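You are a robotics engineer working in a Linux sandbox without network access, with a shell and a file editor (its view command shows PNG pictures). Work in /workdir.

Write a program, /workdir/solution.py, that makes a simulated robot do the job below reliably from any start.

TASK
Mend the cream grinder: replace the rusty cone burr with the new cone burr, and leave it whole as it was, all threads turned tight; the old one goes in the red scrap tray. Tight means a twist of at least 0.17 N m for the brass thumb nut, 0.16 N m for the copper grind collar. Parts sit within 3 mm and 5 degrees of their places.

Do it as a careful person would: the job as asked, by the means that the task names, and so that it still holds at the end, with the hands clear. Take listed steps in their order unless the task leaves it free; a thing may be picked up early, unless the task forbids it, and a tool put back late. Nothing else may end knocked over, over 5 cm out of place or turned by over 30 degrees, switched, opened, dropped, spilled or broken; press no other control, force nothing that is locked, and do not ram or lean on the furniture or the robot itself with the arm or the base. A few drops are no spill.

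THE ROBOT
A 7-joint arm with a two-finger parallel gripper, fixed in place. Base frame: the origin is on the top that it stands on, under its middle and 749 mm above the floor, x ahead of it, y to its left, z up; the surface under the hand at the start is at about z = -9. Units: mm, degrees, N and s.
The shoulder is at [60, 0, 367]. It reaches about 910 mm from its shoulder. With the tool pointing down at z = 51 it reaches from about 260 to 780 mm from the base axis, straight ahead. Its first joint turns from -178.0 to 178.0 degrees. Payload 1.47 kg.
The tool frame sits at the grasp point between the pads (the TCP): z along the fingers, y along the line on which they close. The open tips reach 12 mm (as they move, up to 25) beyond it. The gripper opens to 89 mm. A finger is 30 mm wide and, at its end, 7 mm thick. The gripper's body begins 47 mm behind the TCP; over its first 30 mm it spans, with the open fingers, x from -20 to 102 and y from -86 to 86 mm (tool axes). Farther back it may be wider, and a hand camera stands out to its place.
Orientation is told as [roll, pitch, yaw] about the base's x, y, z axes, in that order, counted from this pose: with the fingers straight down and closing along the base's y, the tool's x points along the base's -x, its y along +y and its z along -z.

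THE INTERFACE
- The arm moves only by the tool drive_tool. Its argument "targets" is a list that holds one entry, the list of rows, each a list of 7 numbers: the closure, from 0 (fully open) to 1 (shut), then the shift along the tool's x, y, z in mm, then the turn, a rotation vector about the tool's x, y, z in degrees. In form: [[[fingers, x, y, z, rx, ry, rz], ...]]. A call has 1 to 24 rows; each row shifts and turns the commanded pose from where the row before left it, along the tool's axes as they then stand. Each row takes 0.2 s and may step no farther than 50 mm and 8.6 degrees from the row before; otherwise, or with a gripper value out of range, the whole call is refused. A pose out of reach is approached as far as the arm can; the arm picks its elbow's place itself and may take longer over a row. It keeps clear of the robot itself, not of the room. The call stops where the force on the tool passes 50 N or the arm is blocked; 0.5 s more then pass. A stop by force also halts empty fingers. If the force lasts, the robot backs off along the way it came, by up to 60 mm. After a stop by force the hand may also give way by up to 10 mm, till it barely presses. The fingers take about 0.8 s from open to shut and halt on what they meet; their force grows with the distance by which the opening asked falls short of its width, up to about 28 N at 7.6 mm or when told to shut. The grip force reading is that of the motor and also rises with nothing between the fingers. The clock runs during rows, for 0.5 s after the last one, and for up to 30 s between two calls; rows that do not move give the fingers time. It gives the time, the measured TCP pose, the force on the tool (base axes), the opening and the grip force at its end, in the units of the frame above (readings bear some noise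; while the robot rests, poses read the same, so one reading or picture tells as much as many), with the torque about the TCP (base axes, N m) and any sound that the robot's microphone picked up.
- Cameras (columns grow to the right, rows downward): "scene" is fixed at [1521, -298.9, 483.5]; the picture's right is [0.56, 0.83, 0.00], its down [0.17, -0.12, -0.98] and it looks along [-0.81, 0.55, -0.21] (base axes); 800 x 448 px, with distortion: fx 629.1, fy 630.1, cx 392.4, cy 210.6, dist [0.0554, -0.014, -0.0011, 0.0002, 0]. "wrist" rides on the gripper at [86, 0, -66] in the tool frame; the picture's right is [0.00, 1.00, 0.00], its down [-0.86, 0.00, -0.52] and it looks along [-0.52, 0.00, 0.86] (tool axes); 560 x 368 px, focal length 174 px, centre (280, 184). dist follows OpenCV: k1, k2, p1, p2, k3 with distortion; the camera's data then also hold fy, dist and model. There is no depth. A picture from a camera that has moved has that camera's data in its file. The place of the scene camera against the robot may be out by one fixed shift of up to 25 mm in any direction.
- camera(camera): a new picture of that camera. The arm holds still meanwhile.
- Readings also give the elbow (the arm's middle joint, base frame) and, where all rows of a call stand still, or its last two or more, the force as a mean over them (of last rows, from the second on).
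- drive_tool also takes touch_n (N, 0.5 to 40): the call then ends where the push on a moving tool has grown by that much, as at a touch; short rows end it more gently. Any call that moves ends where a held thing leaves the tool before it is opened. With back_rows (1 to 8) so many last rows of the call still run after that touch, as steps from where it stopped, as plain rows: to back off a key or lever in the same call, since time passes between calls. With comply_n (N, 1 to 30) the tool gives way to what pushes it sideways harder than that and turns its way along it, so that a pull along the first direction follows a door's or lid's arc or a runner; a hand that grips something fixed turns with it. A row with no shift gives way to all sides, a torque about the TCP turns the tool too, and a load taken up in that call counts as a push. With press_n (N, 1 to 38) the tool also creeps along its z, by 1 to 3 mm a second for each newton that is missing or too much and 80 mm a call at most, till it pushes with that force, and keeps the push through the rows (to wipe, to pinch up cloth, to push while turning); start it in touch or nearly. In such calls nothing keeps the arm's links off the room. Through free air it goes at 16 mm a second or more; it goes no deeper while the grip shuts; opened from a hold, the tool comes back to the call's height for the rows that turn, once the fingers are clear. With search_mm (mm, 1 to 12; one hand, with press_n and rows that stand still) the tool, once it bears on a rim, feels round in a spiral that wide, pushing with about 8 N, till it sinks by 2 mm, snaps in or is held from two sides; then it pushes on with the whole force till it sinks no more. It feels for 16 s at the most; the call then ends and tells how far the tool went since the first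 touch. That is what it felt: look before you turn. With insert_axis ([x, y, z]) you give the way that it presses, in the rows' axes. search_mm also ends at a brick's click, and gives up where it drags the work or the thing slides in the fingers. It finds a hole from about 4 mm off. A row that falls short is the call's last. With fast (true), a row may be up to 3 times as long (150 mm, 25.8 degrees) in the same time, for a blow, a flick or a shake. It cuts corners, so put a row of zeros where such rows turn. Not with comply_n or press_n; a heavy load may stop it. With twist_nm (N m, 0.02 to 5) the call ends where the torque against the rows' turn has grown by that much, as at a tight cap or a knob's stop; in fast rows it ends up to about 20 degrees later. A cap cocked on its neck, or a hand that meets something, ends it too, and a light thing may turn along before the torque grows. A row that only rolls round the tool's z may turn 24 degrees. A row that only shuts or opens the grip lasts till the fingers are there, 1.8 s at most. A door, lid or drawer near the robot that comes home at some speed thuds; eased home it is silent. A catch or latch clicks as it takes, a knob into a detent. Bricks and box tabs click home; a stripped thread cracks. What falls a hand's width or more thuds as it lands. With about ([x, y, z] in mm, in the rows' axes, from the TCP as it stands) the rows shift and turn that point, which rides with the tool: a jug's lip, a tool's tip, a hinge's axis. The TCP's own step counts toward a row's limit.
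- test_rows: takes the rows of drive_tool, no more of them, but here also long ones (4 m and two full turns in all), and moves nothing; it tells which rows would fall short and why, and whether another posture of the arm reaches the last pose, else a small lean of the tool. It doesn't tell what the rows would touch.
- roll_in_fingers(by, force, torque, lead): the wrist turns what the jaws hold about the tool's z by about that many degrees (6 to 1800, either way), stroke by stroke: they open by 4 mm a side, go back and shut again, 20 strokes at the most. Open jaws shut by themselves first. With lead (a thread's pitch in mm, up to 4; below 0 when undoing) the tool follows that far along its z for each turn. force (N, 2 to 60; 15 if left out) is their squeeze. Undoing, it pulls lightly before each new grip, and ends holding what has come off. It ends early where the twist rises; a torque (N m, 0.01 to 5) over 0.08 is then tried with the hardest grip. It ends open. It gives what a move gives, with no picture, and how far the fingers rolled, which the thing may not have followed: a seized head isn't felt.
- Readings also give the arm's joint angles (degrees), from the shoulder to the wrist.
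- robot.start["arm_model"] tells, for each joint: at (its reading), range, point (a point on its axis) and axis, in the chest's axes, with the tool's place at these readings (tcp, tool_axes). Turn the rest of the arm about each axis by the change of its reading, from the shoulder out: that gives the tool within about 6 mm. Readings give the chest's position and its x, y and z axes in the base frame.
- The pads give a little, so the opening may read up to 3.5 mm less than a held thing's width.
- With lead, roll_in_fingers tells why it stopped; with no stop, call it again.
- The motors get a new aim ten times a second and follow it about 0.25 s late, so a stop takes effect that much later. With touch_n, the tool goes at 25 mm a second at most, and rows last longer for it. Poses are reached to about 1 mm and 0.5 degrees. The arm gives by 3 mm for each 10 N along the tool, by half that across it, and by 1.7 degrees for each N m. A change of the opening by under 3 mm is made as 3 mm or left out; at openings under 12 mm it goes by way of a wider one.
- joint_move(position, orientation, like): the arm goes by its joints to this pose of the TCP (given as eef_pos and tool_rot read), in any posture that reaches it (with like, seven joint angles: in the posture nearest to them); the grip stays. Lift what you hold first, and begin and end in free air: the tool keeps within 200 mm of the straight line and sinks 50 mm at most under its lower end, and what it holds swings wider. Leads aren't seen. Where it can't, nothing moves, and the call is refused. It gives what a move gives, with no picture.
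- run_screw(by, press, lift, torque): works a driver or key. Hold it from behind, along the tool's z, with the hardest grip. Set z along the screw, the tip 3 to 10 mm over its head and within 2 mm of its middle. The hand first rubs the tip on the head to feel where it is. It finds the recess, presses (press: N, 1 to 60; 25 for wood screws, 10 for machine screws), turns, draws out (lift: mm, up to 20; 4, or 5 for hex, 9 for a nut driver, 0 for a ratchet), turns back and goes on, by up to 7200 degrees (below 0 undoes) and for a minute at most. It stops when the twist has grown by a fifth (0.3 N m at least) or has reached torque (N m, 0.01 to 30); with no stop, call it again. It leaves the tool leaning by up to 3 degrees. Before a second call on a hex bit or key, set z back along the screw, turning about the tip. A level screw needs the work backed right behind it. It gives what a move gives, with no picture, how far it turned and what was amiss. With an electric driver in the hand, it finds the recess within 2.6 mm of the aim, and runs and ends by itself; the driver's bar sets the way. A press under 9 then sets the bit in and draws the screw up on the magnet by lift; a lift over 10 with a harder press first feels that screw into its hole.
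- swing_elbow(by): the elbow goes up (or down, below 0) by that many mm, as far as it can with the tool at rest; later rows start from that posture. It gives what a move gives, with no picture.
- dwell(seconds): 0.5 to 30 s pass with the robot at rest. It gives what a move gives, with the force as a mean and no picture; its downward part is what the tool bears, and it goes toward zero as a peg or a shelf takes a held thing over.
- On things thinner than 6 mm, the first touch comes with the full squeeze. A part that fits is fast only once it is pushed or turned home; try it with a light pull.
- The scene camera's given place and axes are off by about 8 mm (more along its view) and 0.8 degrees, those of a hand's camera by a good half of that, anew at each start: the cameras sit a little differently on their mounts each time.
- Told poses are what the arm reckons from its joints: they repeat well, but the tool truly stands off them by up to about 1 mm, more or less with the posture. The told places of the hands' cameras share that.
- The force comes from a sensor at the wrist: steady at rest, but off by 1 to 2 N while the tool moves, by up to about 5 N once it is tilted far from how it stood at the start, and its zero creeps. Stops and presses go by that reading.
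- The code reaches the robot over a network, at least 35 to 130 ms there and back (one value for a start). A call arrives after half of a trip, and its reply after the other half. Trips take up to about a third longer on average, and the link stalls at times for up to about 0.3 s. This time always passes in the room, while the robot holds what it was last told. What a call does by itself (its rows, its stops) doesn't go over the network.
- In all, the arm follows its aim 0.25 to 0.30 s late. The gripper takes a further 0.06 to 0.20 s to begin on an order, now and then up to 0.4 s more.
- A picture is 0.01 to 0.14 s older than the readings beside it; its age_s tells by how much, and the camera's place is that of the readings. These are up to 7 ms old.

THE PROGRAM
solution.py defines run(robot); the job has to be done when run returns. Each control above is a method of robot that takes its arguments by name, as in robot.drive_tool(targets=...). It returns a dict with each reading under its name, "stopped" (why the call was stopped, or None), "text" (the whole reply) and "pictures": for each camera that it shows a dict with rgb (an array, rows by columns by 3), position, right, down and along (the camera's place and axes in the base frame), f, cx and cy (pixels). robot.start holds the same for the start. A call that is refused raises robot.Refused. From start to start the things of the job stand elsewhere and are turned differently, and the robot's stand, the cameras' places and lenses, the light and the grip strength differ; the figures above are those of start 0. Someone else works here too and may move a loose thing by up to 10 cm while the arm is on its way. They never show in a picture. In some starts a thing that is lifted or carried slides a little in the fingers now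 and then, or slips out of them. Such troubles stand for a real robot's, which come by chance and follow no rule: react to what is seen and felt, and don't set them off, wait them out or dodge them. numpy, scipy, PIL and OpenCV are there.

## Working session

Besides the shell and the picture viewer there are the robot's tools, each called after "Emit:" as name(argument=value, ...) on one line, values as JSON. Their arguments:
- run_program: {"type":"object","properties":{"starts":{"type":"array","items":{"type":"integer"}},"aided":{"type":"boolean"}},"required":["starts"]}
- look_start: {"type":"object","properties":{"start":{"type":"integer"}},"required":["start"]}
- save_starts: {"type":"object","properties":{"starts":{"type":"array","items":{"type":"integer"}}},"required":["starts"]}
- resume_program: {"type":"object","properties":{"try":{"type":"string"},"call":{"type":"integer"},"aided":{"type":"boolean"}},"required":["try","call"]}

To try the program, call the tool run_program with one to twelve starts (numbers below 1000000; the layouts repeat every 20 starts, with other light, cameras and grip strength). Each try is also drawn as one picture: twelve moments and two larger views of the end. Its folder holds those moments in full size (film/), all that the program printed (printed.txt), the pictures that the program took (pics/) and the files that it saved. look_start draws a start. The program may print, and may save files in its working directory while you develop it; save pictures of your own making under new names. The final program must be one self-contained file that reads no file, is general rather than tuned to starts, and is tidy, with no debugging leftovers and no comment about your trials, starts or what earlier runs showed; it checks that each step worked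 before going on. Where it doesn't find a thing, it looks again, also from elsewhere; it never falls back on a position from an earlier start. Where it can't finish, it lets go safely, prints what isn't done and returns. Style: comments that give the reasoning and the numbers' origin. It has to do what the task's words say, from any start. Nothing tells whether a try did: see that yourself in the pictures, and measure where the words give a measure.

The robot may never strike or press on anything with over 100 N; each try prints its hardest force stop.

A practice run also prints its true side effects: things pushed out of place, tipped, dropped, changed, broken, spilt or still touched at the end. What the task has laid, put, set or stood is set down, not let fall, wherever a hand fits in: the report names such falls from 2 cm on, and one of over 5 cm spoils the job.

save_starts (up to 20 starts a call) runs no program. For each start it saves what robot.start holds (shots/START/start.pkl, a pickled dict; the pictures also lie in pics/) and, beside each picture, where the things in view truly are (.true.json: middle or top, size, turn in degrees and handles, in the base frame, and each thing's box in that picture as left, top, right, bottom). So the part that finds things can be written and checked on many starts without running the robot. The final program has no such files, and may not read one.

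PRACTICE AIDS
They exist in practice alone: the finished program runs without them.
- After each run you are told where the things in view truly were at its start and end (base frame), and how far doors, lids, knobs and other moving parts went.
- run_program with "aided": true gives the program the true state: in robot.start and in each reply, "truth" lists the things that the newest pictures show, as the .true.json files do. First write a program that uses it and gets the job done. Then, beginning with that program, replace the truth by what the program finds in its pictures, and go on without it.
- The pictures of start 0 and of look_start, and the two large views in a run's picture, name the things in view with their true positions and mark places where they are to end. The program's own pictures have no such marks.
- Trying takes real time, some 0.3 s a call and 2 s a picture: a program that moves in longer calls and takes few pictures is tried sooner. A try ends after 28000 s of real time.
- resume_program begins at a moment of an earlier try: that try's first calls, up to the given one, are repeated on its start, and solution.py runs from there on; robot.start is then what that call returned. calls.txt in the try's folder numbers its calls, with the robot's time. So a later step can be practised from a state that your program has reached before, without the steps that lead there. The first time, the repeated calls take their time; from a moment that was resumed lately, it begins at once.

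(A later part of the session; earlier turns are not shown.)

```bash
cd /workdir/dev; cat src/40_look.py
```

```text
# ---------------------------------------------------------------- looking and getting about

# Least agreement of outline and picture that counts as seeing a thing. The real
# thing scores 0.45 to 0.9, chance edges seldom as much as 0.3.
GRINDER_SCORE, PART_SCORE = 0.33, 0.32


class Lookout:
    """Carries the hand camera about and keeps the picture of the bench up to date."""

    OVERHEAD = 395.0  # a height for the TCP that clears everything on the table

    def __init__(self, robot):
        self.robot, self.arm = robot, Arm(robot)
        self.mount = np.zeros(6)
        self.bench = None
        self.held, self.in_hand = None, None  # the part in the fingers and its pose in the tool's frame
        self.grip_width = 0.0

    def look(self):
        return View(self.robot.camera(camera="wrist")["pictures"]["wrist"], self.mount, self.arm)

    def hull(self, opening):
        """Points on the hand and its load, with the fingers anywhere on their way to this opening."""
        if self.held:
            return np.vstack([hand_points(self.arm.opening), self.held.shape.surface(self.in_hand)])
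        return np.vstack([hand_points(each) for each in set(np.linspace(self.arm.opening, opening, 3).round())])

    def planner(self, without=None):
        return Planner(self.arm, self.bench.heights(without))

    def held_pose(self):
        return self.in_hand.carried_by(self.arm.p, self.arm.axes)

    def check_hold(self):
        """If the fingers have lost their part, note where, and say so."""
        arm, part = self.arm, self.held
        thud, arm.thud = arm.thud, False
        if not part or part in self.bench.lost:
            return
        # As a pile falls, the fingers may catch one of its upper pieces, and then only the sound tells.
        if "left the tool" in arm.stopped or arm.opening < self.grip_width - 7 or part.pieces and thud:
            self.bench.lose(part, arm.p)
            if not part.pieces:
                self.held = None
            raise Trouble(f"the {part.name} slipped out of the fingers")

    def follow(self, way):
        """Go along a planned way; slowly with a part, so that it is not flung if it slips. True on arrival."""
        self.arm.through(way, pace=20 if self.held else ROW_SHIFT, rest=1)
        self.check_hold()
        arrived = self.arm.is_at(*way[-1]) and not self.arm.stopped
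        self.arm.settle()
        if "force" in self.arm.stopped:
            raise Trouble("the hand met something on its way")
        return arrived

    def right_elbow(self, goal, goal_axes):
        """Bring the arm into its plain posture for a pose, high up on that side of the robot.

        Moves by rows let the elbow wander off sideways, most of all on long ways and as the hand leans over.
        """
        arm, planner = self.arm, self.planner()
        # For places past the mast the elbow has to lag behind, as it does when the hand comes from further off.
        toward = MAST_SIDE - abs(azimuth(goal) - MAST_SIDE)
        p = at_height(SHOULDER + 400 * compass(toward), self.OVERHEAD)
        way = planner.route(p, hand(toward - np.clip(arm.wound, -110, 110)), self.hull(arm.opening))
        if way:
            self.follow(way)
            if arm.p[2] > self.OVERHEAD - 20:
                with suppress(Trouble):  # the present posture may still do
                    arm.swing_to(p, goal_axes if planner.reaches(p, goal_axes) else hand(toward))

    def travel(self, poses, opening=FULL_OPENING, margin=8.0, onward=()):
        """Go to the first of these poses that has a clear way; empty fingers go to `opening`. False if none has.

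        The arm has to arrive in a posture from which it can go on through the poses `onward`.
        """
        arm, planner, hull = self.arm, self.planner(), self.hull(opening)
        berth = 22 if self.held else 14  # a carried part may slide down the fingers
        may_swing = not (self.held and self.held.pieces)  # a pile would not stay upright
        tries = 4  # the arm halts by itself short of its own mast, which is not foreseen here

        def way_to(p, axes):
            way = planner.route(p, axes, hull, berth)
            return way if way and arm.can_follow([*way, *onward]) else None

        for p, axes in poses:
            if not (tries and planner.allows(p, axes, hull, margin)):
                continue
            awkward = (abs(arm.q[2]) > 55 or abs(azimuth(p) - azimuth(arm.p)) > 50
                       or angle_between(axes[:, 2], arm.axes[:, 2]) > 40 or "blocked" in arm.stopped)
            way = None if may_swing and awkward and not self.held else way_to(p, axes)
            if may_swing and not way:
                self.right_elbow(p, axes)
                may_swing, way = False, way_to(p, axes)
            if way:
                if not self.held:
                    arm.set_opening(opening)
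                if self.follow(way):
                    return True
                tries -= 1
        return False

    def look_at(self, point, distance, side):
        """A view of a point from about `distance` beyond the TCP, with the camera on that side of it."""
        choices = [(further + 1.5 * abs(lean) + 0.7 * abs(aside), further, aside, lean)
                   for further in (0, 30, 60, 100, 150) for aside in (0, -20, 20, -45, 45)
                   for lean in (0, 12, 24, 36, -12, -24) if abs(side + aside) <= 140]
        heights, poses = self.bench.known_heights(), []
        for _, further, aside, lean in sorted(choices):
            axes = hand(azimuth(point) + side + aside, outward_lean(point, lean))
            p = point - axes @ [15, 0, distance + further]
            sight_line = np.linspace(point, p + axes @ CAMERA, 20)[5:]
            if (sight_line[:, 2] > heights.lookup(heights.top, sight_line)).all():
                poses.append((p, axes))
        return self.look() if self.travel(poses, margin=15) else None

    def look_round(self, point, distance):
        """Views of a point from three sides."""
        sides = np.array([-115, 0, 115]) * (1 if self.arm.wound > 0 else -1)
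        return [view for view in (self.look_at(point, distance, side) for side in sides) if view]

    def spot_lid(self, views):
        """The likeliest place of the grinder's lid in uncalibrated views, as (score, pose)."""
        grey = table_colour(views)
        spots = lattice(np.arange(-700, 820, 4), np.arange(-760, 760, 4), [LID.seat - 5])
        spots = spots[abs(level_distance(spots, SHOULDER) - 480) < 260]
        found = [(0.0, None)]
        for view in views:
            tan = view.sees(spots + 16 * UP) & (LID.colour.fits(view.colours(spots + 16 * UP), grey) > 0)
            found += search_part(LID, [view], grey, spots[tan])[:1]
        return max(found, key=lambda result: result[0])

    def turn_overhead(self, point):
        """Three views from high over a point, which between them show the whole table."""
        side = -120 if self.arm.q[6] > 0 else 120
        self.arm.swing_to(at_height(point, self.OVERHEAD), hand(azimuth(point) + side))
        views = [self.look()]
        for _ in range(2):
            self.arm.roll(side, rest=1)
            views.append(self.look())
        return views

    def find_grinder(self):
        """Get above the grinder. The rough pose of its lid, and the views from there."""
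        score, lid = self.spot_lid([View(self.robot.start["pictures"]["wrist"], arm=self.arm)])
        vantages = [SHOULDER + 420 * compass(toward) for toward in (azimuth(self.arm.p), 20, -50, 90)]
        for _ in range(8):
            if score < 0.36 and not vantages:
                break
            above = lid.foot if score >= 0.36 else vantages.pop(0)
            views = self.turn_overhead(above)
            score, lid = self.spot_lid(views)
            if score > 0.55 and level_distance(lid.foot, above) < 50:
                return calibrate(LID.shape, lid, 6.0, views)[1], views
        raise Trouble("the grinder is nowhere to be seen")

    def survey(self):
        """Find the grinder, calibrate the hand camera on its lid, and map the table."""
        arm = self.arm
        lid, views = self.find_grinder()
        # The camera tells heights only roughly, so the shut fingers feel for the lid's knob.
        knob = lid.at(LID.shape.height + tip_reach(0))
        arm.set_opening(0)
        arm.through([(at_height(knob, self.OVERHEAD), arm.aim_axes), (knob + 22 * UP, arm.aim_axes)], rest=5)
        if arm.move(knob - 25 * UP, pace=2, touch_n=2.5):
            raise Trouble("the grinder's lid is not where it was seen")
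        lid = Pose.upright(at_height(lid.foot, arm.p[2] - tip_reach(0) - LID.shape.height))
        arm.move(arm.aim + 25 * UP)
        arm.set_opening(FULL_OPENING)
        way_round = -np.sign(arm.wound)
        for side, offset in ((120, (0, 0, 60)), (40, (30, 35, 65)), (-40, (70, -20, 65)), (-120, (0, 0, 60))):
            axes = hand(azimuth(lid.foot) + side * way_round)
            arm.move(lid.foot - axes @ offset, axes, rest=4)
            views.append(self.look())
        mount, lid = calibrate(LID.shape, lid, 0.05, views)
        if min(LID.shape.agreement(lid, [view])[0] for view in views) < 0.4:
            raise Trouble("the grinder moved while it was being measured")
        self.mount, self.bench = mount, Bench(views, lid.foot - LID.seat * UP)
        self.find_panels()

    def find_panels(self):
        """Look from high over each side of the grinder for the tray, the card and the leaflet."""
        bench = self.bench
        for toward in (0, 180, 90, -90):
            if len(bench.panels) < len(PANELS):
                bench.take_in(self.look_round(bench.axis + 220 * compass(bench.yaw + toward), 300))
        if "tray" not in bench.panels:
            raise Trouble("the scrap tray is nowhere to be seen")

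    def fit_upright(self, shape, pose, views, radius):
        """The best upright pose within `radius` of the given one, and its score."""
        step = max(1.0, radius / 45)
        steps = np.arange(-radius, radius + 0.1, step)
        shifts = lattice(steps, steps, [0])
        pose = Pose.upright(pose.foot + shifts[shape.agreement(pose, views, shifts, 0.4 + 0.3 * step).argmax()])
        pose = shape.refine(pose, views, [2 * EX, 2 * EY, 0.1 * UP], reaches=(1.5, 1.25))
        return pose, shape.agreement(pose, views)[0]

    def sight_grinder(self, view, slack=0.0):
        """Measure the grinder's axis afresh, if it is off by more than `slack`. False if it is not as expected."""
        bench = self.bench
        if self.held:
            view.mask(self.held.shape.surface(self.held_pose()))
        pose, score = self.fit_upright(*bench.stack(), [view], 5)
        if score < GRINDER_SCORE:
            return False
        # Single sightings scatter by half a millimetre, so small changes are averaged.
        change = at_height(pose.foot, bench.z) - bench.axis
        if np.linalg.norm(change) > slack:
            bench.axis = bench.axis + change * (0.6 if np.linalg.norm(change) < 1.2 else 1)
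            bench.refine_yaw(view)
        return True

    def follow_grinder(self):
        """Look for the grinder about its last place, since someone may have moved it."""
        bench = self.bench
        shape, pose = bench.stack()
        for radius in (135, 12):
            views = self.look_round(pose.at(shape.height), 110)
            pose, score = self.fit_upright(shape, pose, views, radius)
        if score < GRINDER_SCORE:
            raise Trouble("the grinder is not as it was left")
        bench.axis = at_height(pose.foot, bench.z)
        bench.yaw = bench.grinder_yaw(views)

    def resting_places(self, part, views, near, radius):
        """Scored poses of the part, on whatever it may rest on about a point, best first."""
        bench, found = self.bench, []
        for view in views:
            view.drop_long_edges(part.shape.height + 25, near)
            if "leaflet" in bench.panels:
                view.mask(bench.leaflet_points())
            for other, pose in bench.loose.items():
                view.mask(other.shape.surface(pose))

        def search(spots, tilts, weight, around):
            results = search_part(part, views, bench.grey, spots, tilts, around)
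            found.extend((weight * score, pose) for score, pose in results)

        # The fewer ways there are to rest somewhere, the fewer chance matches, and the more a match counts.
        if bench.may_be_fitted(part) and level_distance(near, bench.axis) < radius + 10:
            steps, top = np.arange(-12, 13, 2), max(bench.stack_top() - bench.z, part.seat + 9)
            search(bench.axis + lattice(steps, steps, np.arange(part.seat, top + 3, 3)), (0, 20), 1.2, [bench.stack()])
        resting, leaning = bench.supports(near, radius)
        riding = (resting + np.reshape(part.perches, (-1, 1, 1)) * UP).reshape(-1, 3)
        for low, high, around in ((PLATE_TOP - 1, NECK_TOP + 1, [bench.stack()]), (-1, 90, [])):  # on it, then round it
            for spots, tilts, weight in ((resting, (0, *part.lying), 1), (riding, (0,), 1), (leaning, (30, 60), 0.88)):
                spots = spots[(spots[:, 2] > bench.z + low) & (spots[:, 2] < bench.z + high)]
                search(promising(part, views, spots, near), tilts, weight, around)
            for view in views:
                view.mask(bench.body_points())
                for height in (2, 12):  # the corners of the grinder's black base pass for a dark part on its side
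                    view.drop_border(bench.base_corners(height))
        return sorted(found, key=lambda result: -result[0])

    def examine(self, part, near):
        """Look closely from three sides and note the part's pose. False if it is not there."""
        views = self.look_round(near, 55 + part.shape.radius)
        self.bench.lose(part, self.bench.lost.get(part, near))
        found = self.resting_places(part, views, near, 24) if len(views) > 1 else []
        if found and found[0][0] > PART_SCORE and is_whole(part, found[0][1], views, self.bench.grey):
            self.bench.note(part, found[0][1])
        return part not in self.bench.lost

    def find(self, part):
        """If a part is lost, search for it, first about where it last was and then all over the table."""
        bench, near, tried = self.bench, self.bench.lost.get(part), []
        if near is None:
            return
        if level_distance(near, bench.axis) < 30:
            with suppress(Trouble):  # the mishap may have shifted the grinder, or the part may hide it
                self.follow_grinder()
            if self.examine(part, at_height(bench.axis, max(bench.stack_top(), bench.z + part.seat))):
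                return
        places = at_height(near, bench.z) + 220 * lattice(range(-5, 6), range(-5, 6), [0])
        places = places[(bench.lookup(bench.table_top, *places.T[:2]) > 0.5)
                        & (abs(level_distance(places, SHOULDER) - 500) < 350)]
        places = sorted((place for place in places if abs(azimuth(place) - azimuth(bench.axis)) < 90),
                        key=lambda place: level_distance(place, near))
        for place in places[:1] if part.pieces else places:  # a pile does not get far in one piece
            over_plate = PLATE_TOP * (level_distance(place, bench.axis) < 70)
            views = self.look_round(place + over_plate * UP, 185 - over_plate / 2)
            for score, pose in self.resting_places(part, views, place, 150)[:6] if len(views) > 1 else []:
                middle = pose.at(part.shape.height / 2)
                if score > 0.75 * PART_SCORE and all(np.linalg.norm(middle - other) > 20 for other in tried):
                    tried.append(middle)
                    if self.examine(part, middle):
                        return
        raise Trouble(f"the {part.name} is nowhere to be seen")
```

```bash
cd /workdir/dev; cat src/50_handle.py
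```

```text
# ---------------------------------------------------------------- picking up and setting down

class Handler(Lookout):
    """Takes parts from above, sets them down, and stands up those that lie."""

    def __init__(self, robot):
        super().__init__(robot)
        self.tabs = 0.0  # the direction of the ring burr's two tabs, against the heading of the hand that holds it
        self.way_back = (0, 0)  # the sides from which the slanted hand parked the pile, and took it off

    def lower(self, goal, careful, force=3.0):
        """Go straight down to `goal`, the last `careful` mm slowly. False if something is met first.

        Friction leaves the arm a little beside its aim, and by much the same amount all the
        way down, so the miss at the end of the first stretch is made good in the second.
        """
        arm = self.arm
        free = arm.aim[2] < goal[2] + careful + 1 or arm.move(goal + careful * UP, pace=5, touch_n=force + 1)
        free = free and arm.move(goal + at_height(arm.aim - arm.p, 0), pace=1.6, touch_n=force)
        if "out of reach" in arm.stopped or "blocked" in arm.stopped:  # neither is a touch at the fingers
            arm.move(arm.aim + 40 * UP, pace=10)
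            raise OutOfReach("the arm does not get that far down")
        return free

    def shut_on(self, part, pose, width=None):
        """Grip a part that stands at `pose`, and make sure that it is what the fingers met."""
        arm, width = self.arm, width or part.width
        in_hand = pose.seen_from(arm.p, arm.axes)
        arm.fingers(width - part.squash if part.squash else 0)
        if abs(arm.opening + part.squash - width) > 4:
            self.let_go(min(width + 25, FULL_OPENING))
            raise Trouble(f"the fingers missed the {part.name}")
        # The pads centre the part between them and line it up with their faces.
        axis = unit(in_hand.axis * (EY if abs(in_hand.axis[1]) > 0.7 else 1 - EY))
        self.held, self.in_hand = part, Pose(in_hand.foot * (1 - EY) - width / 2 * axis * EY, axis)
        self.grip_width = width - part.squash

    def let_go(self, opening, rise=45.0):
        self.held = None
        self.arm.fingers(opening)
        self.arm.move(self.arm.aim + rise * UP, pace=20, rest=1)
        self.arm.settle()

    def lift_clear(self):
        """Draw the held part straight up until it is clear of what stood under and in it."""
        arm, part = self.arm, self.held
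        self.bench.forget(part)
        planner, pose = self.planner(), self.held_pose()
        depth = -planner.headroom(planner.roomy, np.vstack([part.shape.surface(pose), pose.foot]))
        arm.move(arm.aim + (np.clip(depth, 0, 45) + 25) * UP, pace=10)
        self.check_hold()
        arm.settle()

    def sides(self, part):
        """Headings of the hand to try for a part, counted from straight outward."""
        if not part.slant:
            return sorted(range(-135, 136, 15), key=abs)
        # A slanted hand works across the arm, where the wrist is well bent; loaded, it cannot change sides.
        # It goes back the way it came if it can, which leaves the pile turned as it was.
        before = self.way_back[bool(self.held)]
        sides = sorted((80, -80, 100, -100, 60, -60, 120, -120), key=lambda side: abs(side - before) > 10)
        return [side for side in sides if not self.held or side * self.arm.wound < 0]

    def grips(self, part, pose, sides):
        """Those grips on an upright part, with the hand turned to these sides, for which there is room."""
        planner, hull = self.planner(without=part), hand_points(part.gape)
        if level_distance(pose.foot, self.bench.axis) < 3:  # the map is too coarse for fingers inside the grinder
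            hull = hull[hull[:, 2] < -40]
        grips = [part.grip(pose, azimuth(pose.foot) + side) for side in sides]
        return [(p, axes) for p, axes in grips if planner.allows(p + UP, axes, hull)]  # heights are 1 mm in doubt

    def hover(self, part, pose, top, sides):
        """Go above a part with the fingers ready for it. False if it cannot be taken from above."""
        hull, grips = hand_points(part.gape), self.grips(part, pose, sides)
        return self.travel([(at_height(p, top + gap - (hull @ axes[2]).min()), axes)
                            for gap in (12, 75) for p, axes in grips], part.gape, margin=4)

    def tab_bearing(self, view, pose):
        """The direction of the ring burr's red tabs, or None if neither shows."""
        angles = np.arange(0, 360, 0.5)
        outward = compass(angles) @ rot(swing(UP, pose.axis)).T
        points = pose.at(TAB_TOP) + np.array([23, 24, 25])[:, None, None] * outward
        red = (RED.fits(view.colours(points), self.bench.grey) * view.sees(points)).mean(0)
        red *= outward @ unit(at_height(view.eye - pose.foot, 0)) > -0.2  # the ring hides its far side
        # A tab spans about 14 degrees; anything red that is wider is in the background.
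        merit = 2 * ndimage.uniform_filter1d(red, 28, mode="wrap") - 2 * ndimage.uniform_filter1d(red, 56, mode="wrap")
        if merit.max() < 0.3:
            return None
        offsets = wrap(angles - angles[merit.argmax()])
        return angles[merit.argmax()] + np.average(offsets, weights=red * (abs(offsets) < 14))

    def take_loose(self, part):
        """Take an upright part from above and on its axis. False if it is not there."""
        bench, tabs = self.bench, None
        for _ in range(6):
            pose = bench.loose[part]
            sides = self.sides(part) if tabs is None else wrap(tabs - azimuth(pose.foot), 180) + np.array([0, 30, -30])
            if not self.hover(part, pose, pose.foot[2] + part.shape.height, sides):
                self.shift(part)
                return False
            view = self.look()
            seen, score = self.fit_upright(part.shape, pose, [view], 14)
            if score < PART_SCORE:
                break
            bench.loose[part] = seen = Pose.upright(at_height(seen.foot, pose.foot[2]))
            if part is RING:  # its tabs have to stay clear of the pads and in the camera's view
                tabs = self.tab_bearing(view, seen)
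                if tabs is None or abs(wrap(tabs - self.arm.heading, 180)) > 35:
                    tabs = self.arm.heading + 90 if tabs is None else tabs
                    continue
                self.tabs = tabs - self.arm.heading  # once it is lifted, the red tray may show behind them
            if level_distance(seen.foot, pose.foot) < 5:
                self.grip(part, seen)
                return True
        bench.lose(part, pose.foot)
        return False

    def grip(self, part, pose):
        """From right above an upright part, go down and grip it."""
        if not self.lower(part.grip(pose, self.arm.heading)[0], 5, force=5):
            self.let_go(min(part.width + 30, FULL_OPENING))
            raise Trouble(f"the fingers met something on the way to the {part.name}")
        self.shut_on(part, pose)

    def placings(self, part, in_hand, spot, tilt=0.0, leeway=20.0):
        """Tool poses that set a held part on a spot at about this tilt, best first, as (p, axes)."""
        surface, found = part.shape.surface(in_hand), []
        for nod in range(-60, 61, 5):
            miss = abs(angle_between(hand(0) @ rot(EY * nod) @ in_hand.axis, UP) - tilt)
            for rank, side in enumerate(self.sides(part) if miss <= leeway + 1 else ()):
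                axes = hand(azimuth(spot) + side) @ rot(EY * nod)
                p = at_height(spot - axes @ in_hand.at(part.shape.height / 2), spot[2] - (surface @ axes[2]).min())
                # A part that lies across the arm is the easiest to stand up: the hand leans furthest sideways.
                along_arm = abs(axes @ in_hand.axis @ compass(azimuth(spot)))
                found.append((abs(nod) + 1.3 * miss + 0.4 * rank + 20 * along_arm, p, axes))
        return [placing[1:] for placing in sorted(found, key=lambda placing: placing[0])]

    def set_down(self, p, axes):
        """Lower the held part until it stands, about where the TCP is at `p`, and let go."""
        arm, part = self.arm, self.held
        if not self.travel([(p + rise * UP, axes) for rise in (28, 45)], margin=0, onward=[(p - 4 * UP, axes)]):
            raise OutOfReach(f"there is no clear way to set the {part.name} down")
        in_the_air = self.lower(p - 20 * UP, 25)
        self.check_hold()
        if in_the_air:
            raise Trouble(f"there is nothing to bear the {part.name}")
        pose = self.in_hand.carried_by(at_height(arm.p, p[2]), arm.axes)
        self.bench.loose[part] = pose if pose.tilt > 3 else Pose.upright(pose.foot)
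        self.let_go(min(max(arm.opening, part.width) + 34, FULL_OPENING), max(part.shape.height, 35))

    def peer_under(self, poses):
        """Go near one of these tool poses, to where the camera sees past the held part to what is under it."""
        vantages = []
        for p, axes in poses:
            # From a slanted hand the camera looks straight down on the load, which hides much more.
            offsets = ([(50, 130, 0), (50, -130, 0), (65, 170, 60), (65, -170, 60)] if self.held.slant
                       else [(self.held.shape.radius + 25, 0, 0), (25, 0, 0)])
            ahead = unit(at_height(axes[:, 0], 0))
            easier = min(axes[:, 1], -axes[:, 1], key=lambda side: abs(level_distance(p + 130 * side, SHOULDER) - 450))
            vantages += [(p - back * ahead + aside * easier + rise * UP, axes) for back, aside, rise in offsets]
        return self.look() if self.travel(vantages) else None

    def park(self):
        """Stand the held part on bare table near the grinder."""
        part, bench, planner = self.held, self.bench, self.planner()
        for spot in bench.free_spots(part.shape.radius + 42, 115, bench.axis):
            placings = self.placings(part, self.in_hand, spot, 0, 2) or self.placings(part, self.in_hand, spot, 0, 180)
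            placing = next((each for each in placings[:19] if planner.allows(*each, hand_points(part.gape))), None)
            view = placing and self.peer_under([(placing[0] + 40 * UP, placing[1])])
            if not view:
                continue
            view.mask(part.shape.surface(self.held_pose()))
            patch = spot + (part.shape.radius + 10) * lattice(*[np.linspace(-1, 1, 13)] * 2, [0])
            # Something may have been put there since the table was mapped.
            if TABLE_GREY.fits(view.colours(patch[view.sees(patch)]), bench.grey).mean() > 0.8:
                bench.spent.append(spot)
                self.set_down(*placing)
                del bench.spent[-1]
                return
        raise OutOfReach(f"there is no room to put the {part.name}")

    def grasps(self, part, pose):
        """Ways to pinch a part however it lies, best first, as (p, axes, width)."""
        level, found = unit(np.cross(UP, pose.axis + 1e-3 * EX)), []
        for around in range(0, 360, 15):
            across = rot(pose.axis * around) @ level
            if abs(across[2]) > 0.4:
                continue
            along_axis = np.column_stack([np.cross(pose.axis, across), across, -pose.axis])
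            for cost, slant, in_hand, width in part.holds:
                axes = along_axis @ rot(-EY * slant)
                leaning = angle_between(axes[:, 2], -UP)
                if leaning < 61:
                    # What the hand cannot make good by leaning when it puts the part down is left as tilt.
                    cost += leaning + 60 * abs(across[2]) + 1.2 * max(abs(slant) - 50, 0)
                    found.append((cost, pose.foot - axes @ in_hand.foot, axes, width))
        if abs(pose.axis[2]) < 0.3 and RANK[part] < RANK[PILE]:
            # The metal parts have flat ends. Taking one by those lets the hand lean out when it lies across the arm.
            length = part.shape.height
            for heading, nod in lattice(bearing(level) + np.array([0, 180]), range(-50, 51, 5)):
                axes = hand(heading) @ rot(EY * nod)
                on_pads = [-8 * axes[2, 0], 0, tip_reach(length) - 4]  # toward their lower corners
                found.append((200 + abs(nod), pose.at(length / 2) - axes @ on_pads, axes, length))
        return [(p, axes, width) for _, p, axes, width in sorted(found, key=lambda grasp: grasp[0])
                if abs(wrap(bearing(axes[:, 0]) - azimuth(pose.foot))) < 150]

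    def shifts(self, part, pose, planner, spots, laid=False):
        """Pairs of a grasp and a placing that stand the part on one of the spots, or lay it there."""
        tilt, leeway = (min(part.lying[0], 100), 15) if laid else (0, part.steady)
        for p, axes, width in self.grasps(part, pose):
            in_hand = pose.seen_from(p, axes)
            if abs(angle_between(in_hand.axis, -UP) - tilt) > leeway + 60:
                continue
            hull = np.vstack([hand_points(width + 18), hand_points(width + 8)])
            if planner.allows(p - 1.5 * UP, axes, hull) and planner.reaches(p + 70 * UP, axes):
                placings = (placing for spot in spots for placing in self.placings(part, in_hand, spot, tilt, leeway)
                            if planner.allows(*placing, hull, 2.5))
                for placing in islice(placings, 0, 12 if laid else 1, 2):
                    # It is only worth laying a part down in a new way, from which it can be stood up.
                    then = in_hand.carried_by(*placing)
                    anew = level_distance(then.foot, pose.foot) > 60 or angle_between(then.axis, pose.axis) > 20
                    if not laid or anew and next(self.shifts(part, then, planner, spots), None):
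                        yield p, axes, width, placing
                        break

    def plan_shift(self, wanted):
        """Ways to move a part, and after those, ways to move the parts that lie against it."""
        bench = self.bench
        gaps = {part: np.linalg.norm(pose.foot - bench.loose[wanted].foot) for part, pose in bench.loose.items()}
        for part in sorted((part for part in gaps if gaps[part] < 100), key=gaps.get):
            pose, planner = bench.loose[part], self.planner(without=part)
            spots = [spot for elbow_room in (190, 150, 115)
                     for spot in bench.free_spots(part.shape.radius + 45, elbow_room, pose.foot, part)[:1]]
            for laid in () if part.pieces else (False, True):
                for shift in islice(self.shifts(part, pose, planner, spots, laid), 10):
                    yield part, pose, *shift

    def shift(self, wanted):
        """Bring a part out onto open table, standing it up as far as one grip allows."""
        for part, pose, p, axes, width, placing in self.plan_shift(wanted):
            rises = 2 * part.shape.radius + np.array([5, 25, 70])
            if not self.travel([(p + rise * UP, axes) for rise in rises], width + 18, margin=0, onward=[(p, axes)]):
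                continue
            if not self.lower(p, 6) and self.arm.p[2] > p[2] + 3:
                self.let_go(width + 25)
                raise Trouble(f"the fingers met something on the way to the {part.name}")
            self.shut_on(part, pose, width)
            self.lift_clear()
            self.set_down(*placing)
            self.examine(part, self.bench.loose[part].at(part.shape.height / 2))
            return
        raise OutOfReach(f"the {wanted.name} cannot be reached")

    def is_handy(self, part):
        """Whether a loose part stands upright and by itself where the hand can take it."""
        pose = self.bench.loose[part]
        return (pose.tilt < 7 and pose.foot[2] < self.bench.z + 30 and 250 < level_distance(pose.foot, SHOULDER) < 660
                and bool(self.grips(part, pose, self.sides(part))))

    def put_down_rest(self, part):
        """Put down whatever piece of a fallen pile has stayed in the fingers."""
        arm = self.arm
        arm.fingers(0)
        if arm.opening > 6 and self.lower(arm.aim - 8 * UP, 8):  # there is one, and nothing bears it
            self.park()
            self.bench.lose(part, self.bench.loose[part].at(part.shape.height))
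        else:
            self.let_go(FULL_OPENING)

    def make_handy(self, part):
        """Find a part if it is lost, and bring it to where and how it can be taken from above."""
        if self.held in self.bench.lost:
            self.put_down_rest(self.held)
        for _ in range(6):
            self.find(part)
            if part not in self.bench.loose or self.is_handy(part):
                return
            self.shift(part)
        raise Trouble(f"the {part.name} will not stand up")
```

```bash
cd /workdir/dev; cat src/60_job.py
```

```text
# ---------------------------------------------------------------- the repair

WIND = 140.0  # how far the hand rolls to either side in a screwing stroke
COAXINGS = 4  # how often a part that sticks is helped before it is taken out again


class Mender(Handler):
    """Takes the grinder apart, swaps the burr and puts it together again."""

    def __init__(self, robot):
        super().__init__(robot)
        self.slots = 0.0  # the direction of the neck's two slots, against the grinder's yaw
        self.idle_twist = 0.0  # what the torque sensor reads with the fingers open

    def sides_for(self, part, turning):
        """How the hand may be turned at the grinder: wound up for a thread, along the slots for the ring."""
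        if part is RING:
            return [wrap(self.bench.yaw + self.slots - azimuth(self.bench.axis), 180)]
        return [turning * WIND] if part.pitch else self.sides(part)

    def over_grinder(self, part):
        """Go above the topmost part, wherever the grinder now is."""
        bench = self.bench
        for _ in range(3):
            if not self.hover(part, bench.seat(part), bench.stack_top(), self.sides_for(part, -1)):
                raise OutOfReach("the grinder cannot be reached")
            view = self.look()
            if self.sight_grinder(view):
                return view
            self.follow_grinder()
        raise Trouble("the grinder is not as it was left")

    def regrip(self, part, wound, rise):
        """Let go of a threaded part that stands `rise` over its seat, roll the hand back and grip again."""
        arm, pose = self.arm, Pose.upright(self.bench.seat(part).at(rise))
        goal, axes = part.grip(pose, azimuth(pose.foot) - wound)
        self.held, self.bench.fitted[part] = None, rise
        arm.fingers(part.width + 12)
        arm.roll(wound - arm.wound, sink=arm.aim[2] - goal[2])
        if level_distance(goal, arm.aim) > 0.9 or angle_between(arm.aim_axes[:, 2], -UP) > 0.7:
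            arm.move(goal, axes)
        self.idle_twist = arm.twist
        self.shut_on(part, pose)

    def comes_away(self):
        """A light pull, which tells a part that is loose from one that its thread holds."""
        free = self.arm.move(self.arm.aim + 6 * UP, pace=1, touch_n=4)
        self.check_hold()
        return free

    def unscrew(self, part):
        arm, rise = self.arm, self.bench.fitted[part]
        for _ in range(14):
            wound = arm.wound
            arm.roll(-WIND - wound, part.pitch)
            rise = min(rise + part.pitch * (wound - arm.wound) / 360, part.thread)
            if self.comes_away():
                return
            self.regrip(part, WIND, rise)
        self.let_go(part.gape)
        raise Trouble(f"the {part.name} does not come off")

    def take_fitted(self, part):
        bench = self.bench
        view = self.over_grinder(part)
        tabs = self.tab_bearing(view, bench.seat(part)) if part is RING else None
        if tabs is not None:
            self.slots = wrap(tabs - bench.yaw, 180)
        self.grip(part, Pose.upright(bench.seat(part).at(bench.fitted[part])))
        if part.pitch:
            self.unscrew(part)
        return True

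    def take(self, part):
        """End with the part in the fingers, held from above and clear of everything."""
        if self.held is part and abs(angle_between(self.in_hand.axis, -UP) - part.slant) > 3:
            self.park()  # it is still held askew from being picked up off its side
            self.bench.lose(part, self.bench.loose[part].foot)
        for _ in range(5):
            if self.held is part:
                return
            self.make_handy(part)
            if self.take_fitted(part) if part in self.bench.fitted else self.take_loose(part):
                self.lift_clear()
        raise Trouble(f"the {part.name} cannot be got hold of")

    def take_off(self, part):
        if part in self.bench.lost:
            self.make_handy(part)
        if part not in self.bench.loose or level_distance(self.bench.loose[part].foot, self.bench.axis) < 110:
            self.take(part)
            taken_from = -self.arm.wound
            self.park()
            if part.slant:
                self.way_back = (-self.arm.wound, taken_from)

    def in_tray(self, part):
        origin, yaw = self.bench.panels["tray"]
        if part not in self.bench.loose:
            return False
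        middle = (self.bench.loose[part].at(part.shape.height / 2) - origin) @ rot(UP * yaw)
        return bool((abs(middle[:2]) < np.array(TRAY_SIZE) / 2 - 10).all())

    def sight_tray(self):
        """See where the tray is now, first from short of its last place and then from further off."""
        bench = self.bench
        origin = bench.panels["tray"][0]
        view = self.look_at(origin - 70 * compass(azimuth(origin)), 170, 0)
        if not (view and bench.find_panel("tray", [view])):
            del bench.panels["tray"]
            bench.views = []
            bench.take_in(self.look_round(origin, 300))
            self.find_panels()

    def scrap(self, part):
        """Stand the old burr in the middle of the tray."""
        bench = self.bench
        self.find(part)
        if self.in_tray(part):
            return
        self.take(part)
        self.sight_tray()
        planner, hull = self.planner(), hand_points(part.width + 34)
        middle = bench.panels["tray"][0] + TRAY_FLOOR * UP
        for p, axes in self.placings(part, self.in_hand, middle, leeway=part.steady):
            if planner.allows(p, axes, hull) and planner.allows(p + 45 * UP, axes, hull):
                self.set_down(p, axes)
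                self.examine(part, bench.loose[part].at(part.shape.height / 2))
                if not self.in_tray(part):
                    raise Trouble(f"the {part.name} is not in the tray")
                return
        raise OutOfReach("the scrap tray cannot be reached")

    def check_scrap(self, part):
        """See that the old burr is still in the tray, and put it back if it is not."""
        self.sight_tray()
        if part in self.bench.loose:
            self.examine(part, self.bench.loose[part].at(part.shape.height / 2))
        self.scrap(part)

    def sight_held(self, view):
        """How far the upright part has slid down in the fingers, as the picture shows it."""
        arm, part, pose = self.arm, self.held, self.held_pose()
        if part.squash:
            view = view.squashed(pose.foot, arm.axes[:, 1], (arm.opening + 1) / part.width)
        play = np.linspace(-1.5, 1.5, 7) if part.pieces else [0]  # of a pile only the loose lid shows
        shifts = lattice(play, play, np.arange(-22, 12, 0.25))
        scores = part.shape.agreement(pose, [view], shifts, blur=0.7)
        return -shifts[scores.argmax(), 2] if scores.max() > 0.7 * PART_SCORE else 0.0

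    def allow_for_slide(self, slide):
        if abs(slide) > 1.4:  # less than that is within the camera's error
            self.in_hand = Pose(self.in_hand.at(-slide), self.in_hand.axis)

    def offer(self, part):
        """Bring the held part over its seat. The TCP's place when the part is home."""
        arm, bench = self.arm, self.bench
        for _ in range(3):
            above = at_height(bench.axis, bench.stack_top() + 25)
            view = self.peer_under([(above - axes @ self.in_hand.foot, axes)
                                    for _, axes in self.grips(part, bench.seat(part), self.sides_for(part, 1))])
            if not view:
                self.park()  # with empty fingers the arm can change its posture
                raise OutOfReach("the grinder cannot be reached")
            self.allow_for_slide(self.sight_held(view))
            if not self.sight_grinder(view, 3 if part.slant else 0):  # a view from far aside is less exact
                self.follow_grinder()
                continue
            turn = wrap(bench.yaw + self.slots - arm.heading - self.tabs, 180) if part is RING else 0
            axes = part.grip(bench.seat(part), arm.heading + turn)[1]
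            home = bench.seat(part).foot - axes @ self.in_hand.foot
            clear = home[2] + bench.stack_top() + 20 - bench.seat(part).foot[2]
            arm.move(at_height(home, max(arm.aim[2], clear)), axes, pace=20)
            self.check_hold()
            return home
        raise Trouble("the grinder is not as it was left")

    def coax(self, part, attempt):
        """Help a part that has stopped short: by light pushes, and after those by feeling round."""
        arm, still, down = self.arm, [np.zeros(6)] * 4, (-self.arm.aim_axes[2]).tolist()
        if attempt == COAXINGS - 1:
            arm.drive(still, press_n=7, search_mm=3, insert_axis=down)
        elif part is RING and attempt != 1:  # rocking lets its tabs find the slots
            arm.drive(still + [np.r_[np.zeros(5), turn] for turn in [1.0] * 4 + [-1.0] * 8 + [1.0] * 4], press_n=4)
        else:  # a chamfer pushes the part toward the middle, and the hand goes with that
            idle = arm.force
            arm.drive(still, press_n=5 + attempt, insert_axis=down)
            aside = at_height(arm.force - idle, 0)
            arm.move(arm.aim + 1.5 * UP + unit(aside) * (np.linalg.norm(aside) > 1))
        self.lower(arm.aim - 45 * UP, 45)
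        self.check_hold()

    def insert(self, part):
        """Lower the held part onto its seat, or onto the start of its thread."""
        bench = self.bench
        home = self.offer(part)
        rest = bench.seat(part).foot[2] + part.thread
        self.lower(home - 9 * UP, bench.stack_top() - bench.seat(part).foot[2] + 14)
        if abs(self.held_pose().foot[2] - rest) < 1.4:
            return
        self.check_hold()
        for attempt in range(COAXINGS + 1):
            self.allow_for_slide(self.sight_held(self.look()))
            if self.held_pose().foot[2] - rest < 2.2:  # whatever it can catch on is at least 3 mm higher
                return
            if attempt < COAXINGS:
                self.coax(part, attempt)
        # It may sit askew in the fingers by now, so it is stood down to be taken afresh.
        self.lift_clear()
        self.park()
        raise Trouble(f"the {part.name} does not go into its place")

    def run_down(self, part):
        """Turn a part down its thread until the twist begins to rise."""
        arm, turned, caught = self.arm, 0.0, False
        for _ in range(14):
            if not caught:
                arm.move(arm.aim - 1.2 * UP)  # about 3 N, so that the thread takes
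            wound = arm.wound
            arm.roll(WIND - wound, part.pitch, pace=12, twist_nm=0.08)
            turned += arm.wound - wound
            rise = max(part.thread - part.pitch * turned / 360, 0)
            if "torque" in arm.stopped:
                return rise
            caught = caught or not self.comes_away()
            if not caught:
                turned, rise = 0.0, part.thread
                self.lower(arm.aim - 12 * UP, 12)
            self.regrip(part, -WIND, rise)
        return None

    def tighten(self, part):
        """Turn by small steps, reading the twist at rest, to well over what is asked.

        A stop by twist is no use here: the hand springs back after it and would undo the thread.
        """
        arm, best = self.arm, 0.0
        for _ in range(3):
            self.regrip(part, -30, 0)
            for _ in range(24):
                arm.roll(3, part.pitch, rest=1)
                twist = arm.twist - self.idle_twist
                # A weak grip slides round before the full twist, and then its best has to do.
                if twist > 1.6 * part.tight or best > 1.2 * part.tight and twist > best - 0.015 and twist <= best:
                    return True
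                best = max(best, twist)
        return False

    def sits_right(self, part, views):
        """Whether the pictures show the part level and down on its seat."""
        bench = self.bench
        bench.forget(part)
        seat, below = bench.seat(part), [bench.stack()]
        shifts = np.arange(-2, 12, 0.7)[:, None] * UP
        pose = Pose.upright(seat.foot + shifts[part.shape.agreement(seat, views, shifts, 0.7, below).argmax()])
        pose = part.shape.refine(pose, views, [0.5 * EX, 0.5 * EY, 2 * UP], [EX, EY], below)
        score = part.shape.agreement(pose, views, around=below)[0]
        bench.fitted[part] = 0.0
        return (score > PART_SCORE and is_whole(part, pose, views, bench.grey)
                and np.linalg.norm(pose.foot - seat.foot) < 2.5 and pose.tilt < 4)

    def fit(self, part):
        arm, bench = self.arm, self.bench
        self.make_handy(part)
        if part in bench.fitted and not part.pitch:  # it has been found in its place
            return
        self.take(part)
        self.insert(part)
        bench.fitted[part] = part.thread
        left = self.run_down(part) if part.pitch else 0
        # A thread that binds with half of it still to go is crossed, and must not be forced.
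        fast = not part.pitch or left is not None and left < part.thread / 2 and self.tighten(part)
        self.let_go(part.gape, bench.stack_top() + 40 - arm.p[2])
        if not fast:
            raise Trouble(f"the {part.name} does not screw down")
        view, top = self.look(), at_height(bench.axis, bench.stack_top())
        self.sight_grinder(view)
        if not (self.sits_right(part, [view]) or self.sits_right(part, self.look_round(top, 50))):
            bench.axis = at_height(top, bench.z)  # a part that sits askew is no guide to the axis
            bench.lose(part, top)
            raise Trouble(f"the {part.name} does not sit right")

    def persist(self, step, *part):
        """Do a step, and when it goes wrong, go at it again from how things then are."""
        for tries_left in reversed(range(4)):
            try:
                return step(*part)
            except Trouble as trouble:
                if not tries_left:
                    raise
                print(f"Trying again: {trouble}.")
                if part and part[0] in self.bench.loose and not self.held:
                    self.bench.lose(part[0], self.bench.loose[part[0]].foot)

    def fetch(self, part):
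        """Find the spare and, if the arm can get at it yet, stand it in easy reach."""
        if self.held:
            self.park()
        if part not in self.bench.lost and part not in self.bench.loose:
            self.bench.lose(part, self.bench.panels.get("card", [self.bench.axis])[0])
        try:
            self.make_handy(part)
        except OutOfReach:  # there will be more room for the forearm once the grinder is apart
            if self.held:
                raise

    def withdraw(self):
        """Put down whatever is in the fingers, and lift the hand clear."""
        arm = self.arm
        if self.held:
            try:
                self.park()
            except Trouble:
                if self.held:  # whatever is under it will have to do
                    self.lower(at_height(arm.aim, self.bench.z), 40)
                    self.let_go(FULL_OPENING)
        if self.bench:
            self.travel([(at_height(self.bench.axis, self.OVERHEAD), hand(azimuth(self.bench.axis)))])

    def uncover(self, part):
        """Find a piece of the pile, and lift it off any piece that it still rides on and hides."""
        bench = self.bench
        if self.held:
            self.park()
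        self.find(part)
        if part in bench.loose and part.shape.surface(bench.loose[part])[:, 2].min() > bench.z + 30:
            rim = bench.loose[part].at(8)  # each piece plugs this deep into the next
            bench.lost.update((piece, rim) for piece in PILE.pieces if piece in bench.lost)
            self.make_handy(part)

    def piecemeal(self, steps):
        """The steps that are left, with the pile's pieces found from the top down and handled one by one."""
        bench = self.bench
        near = bench.loose[PILE].foot if PILE in bench.loose else bench.lost.get(PILE, bench.axis)
        bench.forget(PILE)
        bench.lost.update(dict.fromkeys(PILE.pieces, near))
        spelt_out = [("find the {}", self.uncover, piece) for piece in reversed(PILE.pieces)]
        for words, step, part in steps:
            pieces = part.pieces[::-1] if step == self.take_off else part.pieces
            spelt_out += [(words, step, piece) for piece in pieces or [part]]
        return spelt_out

    def mend(self):
        """Work through the repair as far as it goes. What is left undone, in words."""
        steps = [("find the grinder and the scrap tray", self.survey),
                 ("find the {}", self.fetch, NEW),  # before anything is taken apart
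                 *[("take off the {}", self.take_off, part) for part in reversed(COVERING)],
                 ("put the {} in the scrap tray", self.scrap, RUSTY),
                 *[("fit the {}", self.fit, part) for part in (NEW, *COVERING)],
                 ("see that the {} is still in the tray", self.check_scrap, RUSTY)]
        while steps:
            try:
                self.persist(*steps[0][1:])
                del steps[0]
            except Trouble as trouble:
                if steps[0][-1] is not PILE or self.held:
                    print(f"Giving up: {trouble}.")
                    break
                print(f"Going on piece by piece: {trouble}.")
                steps = self.piecemeal(steps)
        undone = [words.format(*(each.name for each in part)) for words, _, *part in steps]
        try:
            self.persist(self.withdraw)
        except Trouble:
            undone.append("lift the hand clear")
        return undone


def run(robot):
    undone = Mender(robot).mend()
    print(f"Not done: {'; '.join(undone)}." if undone else "The grinder is mended.")
```

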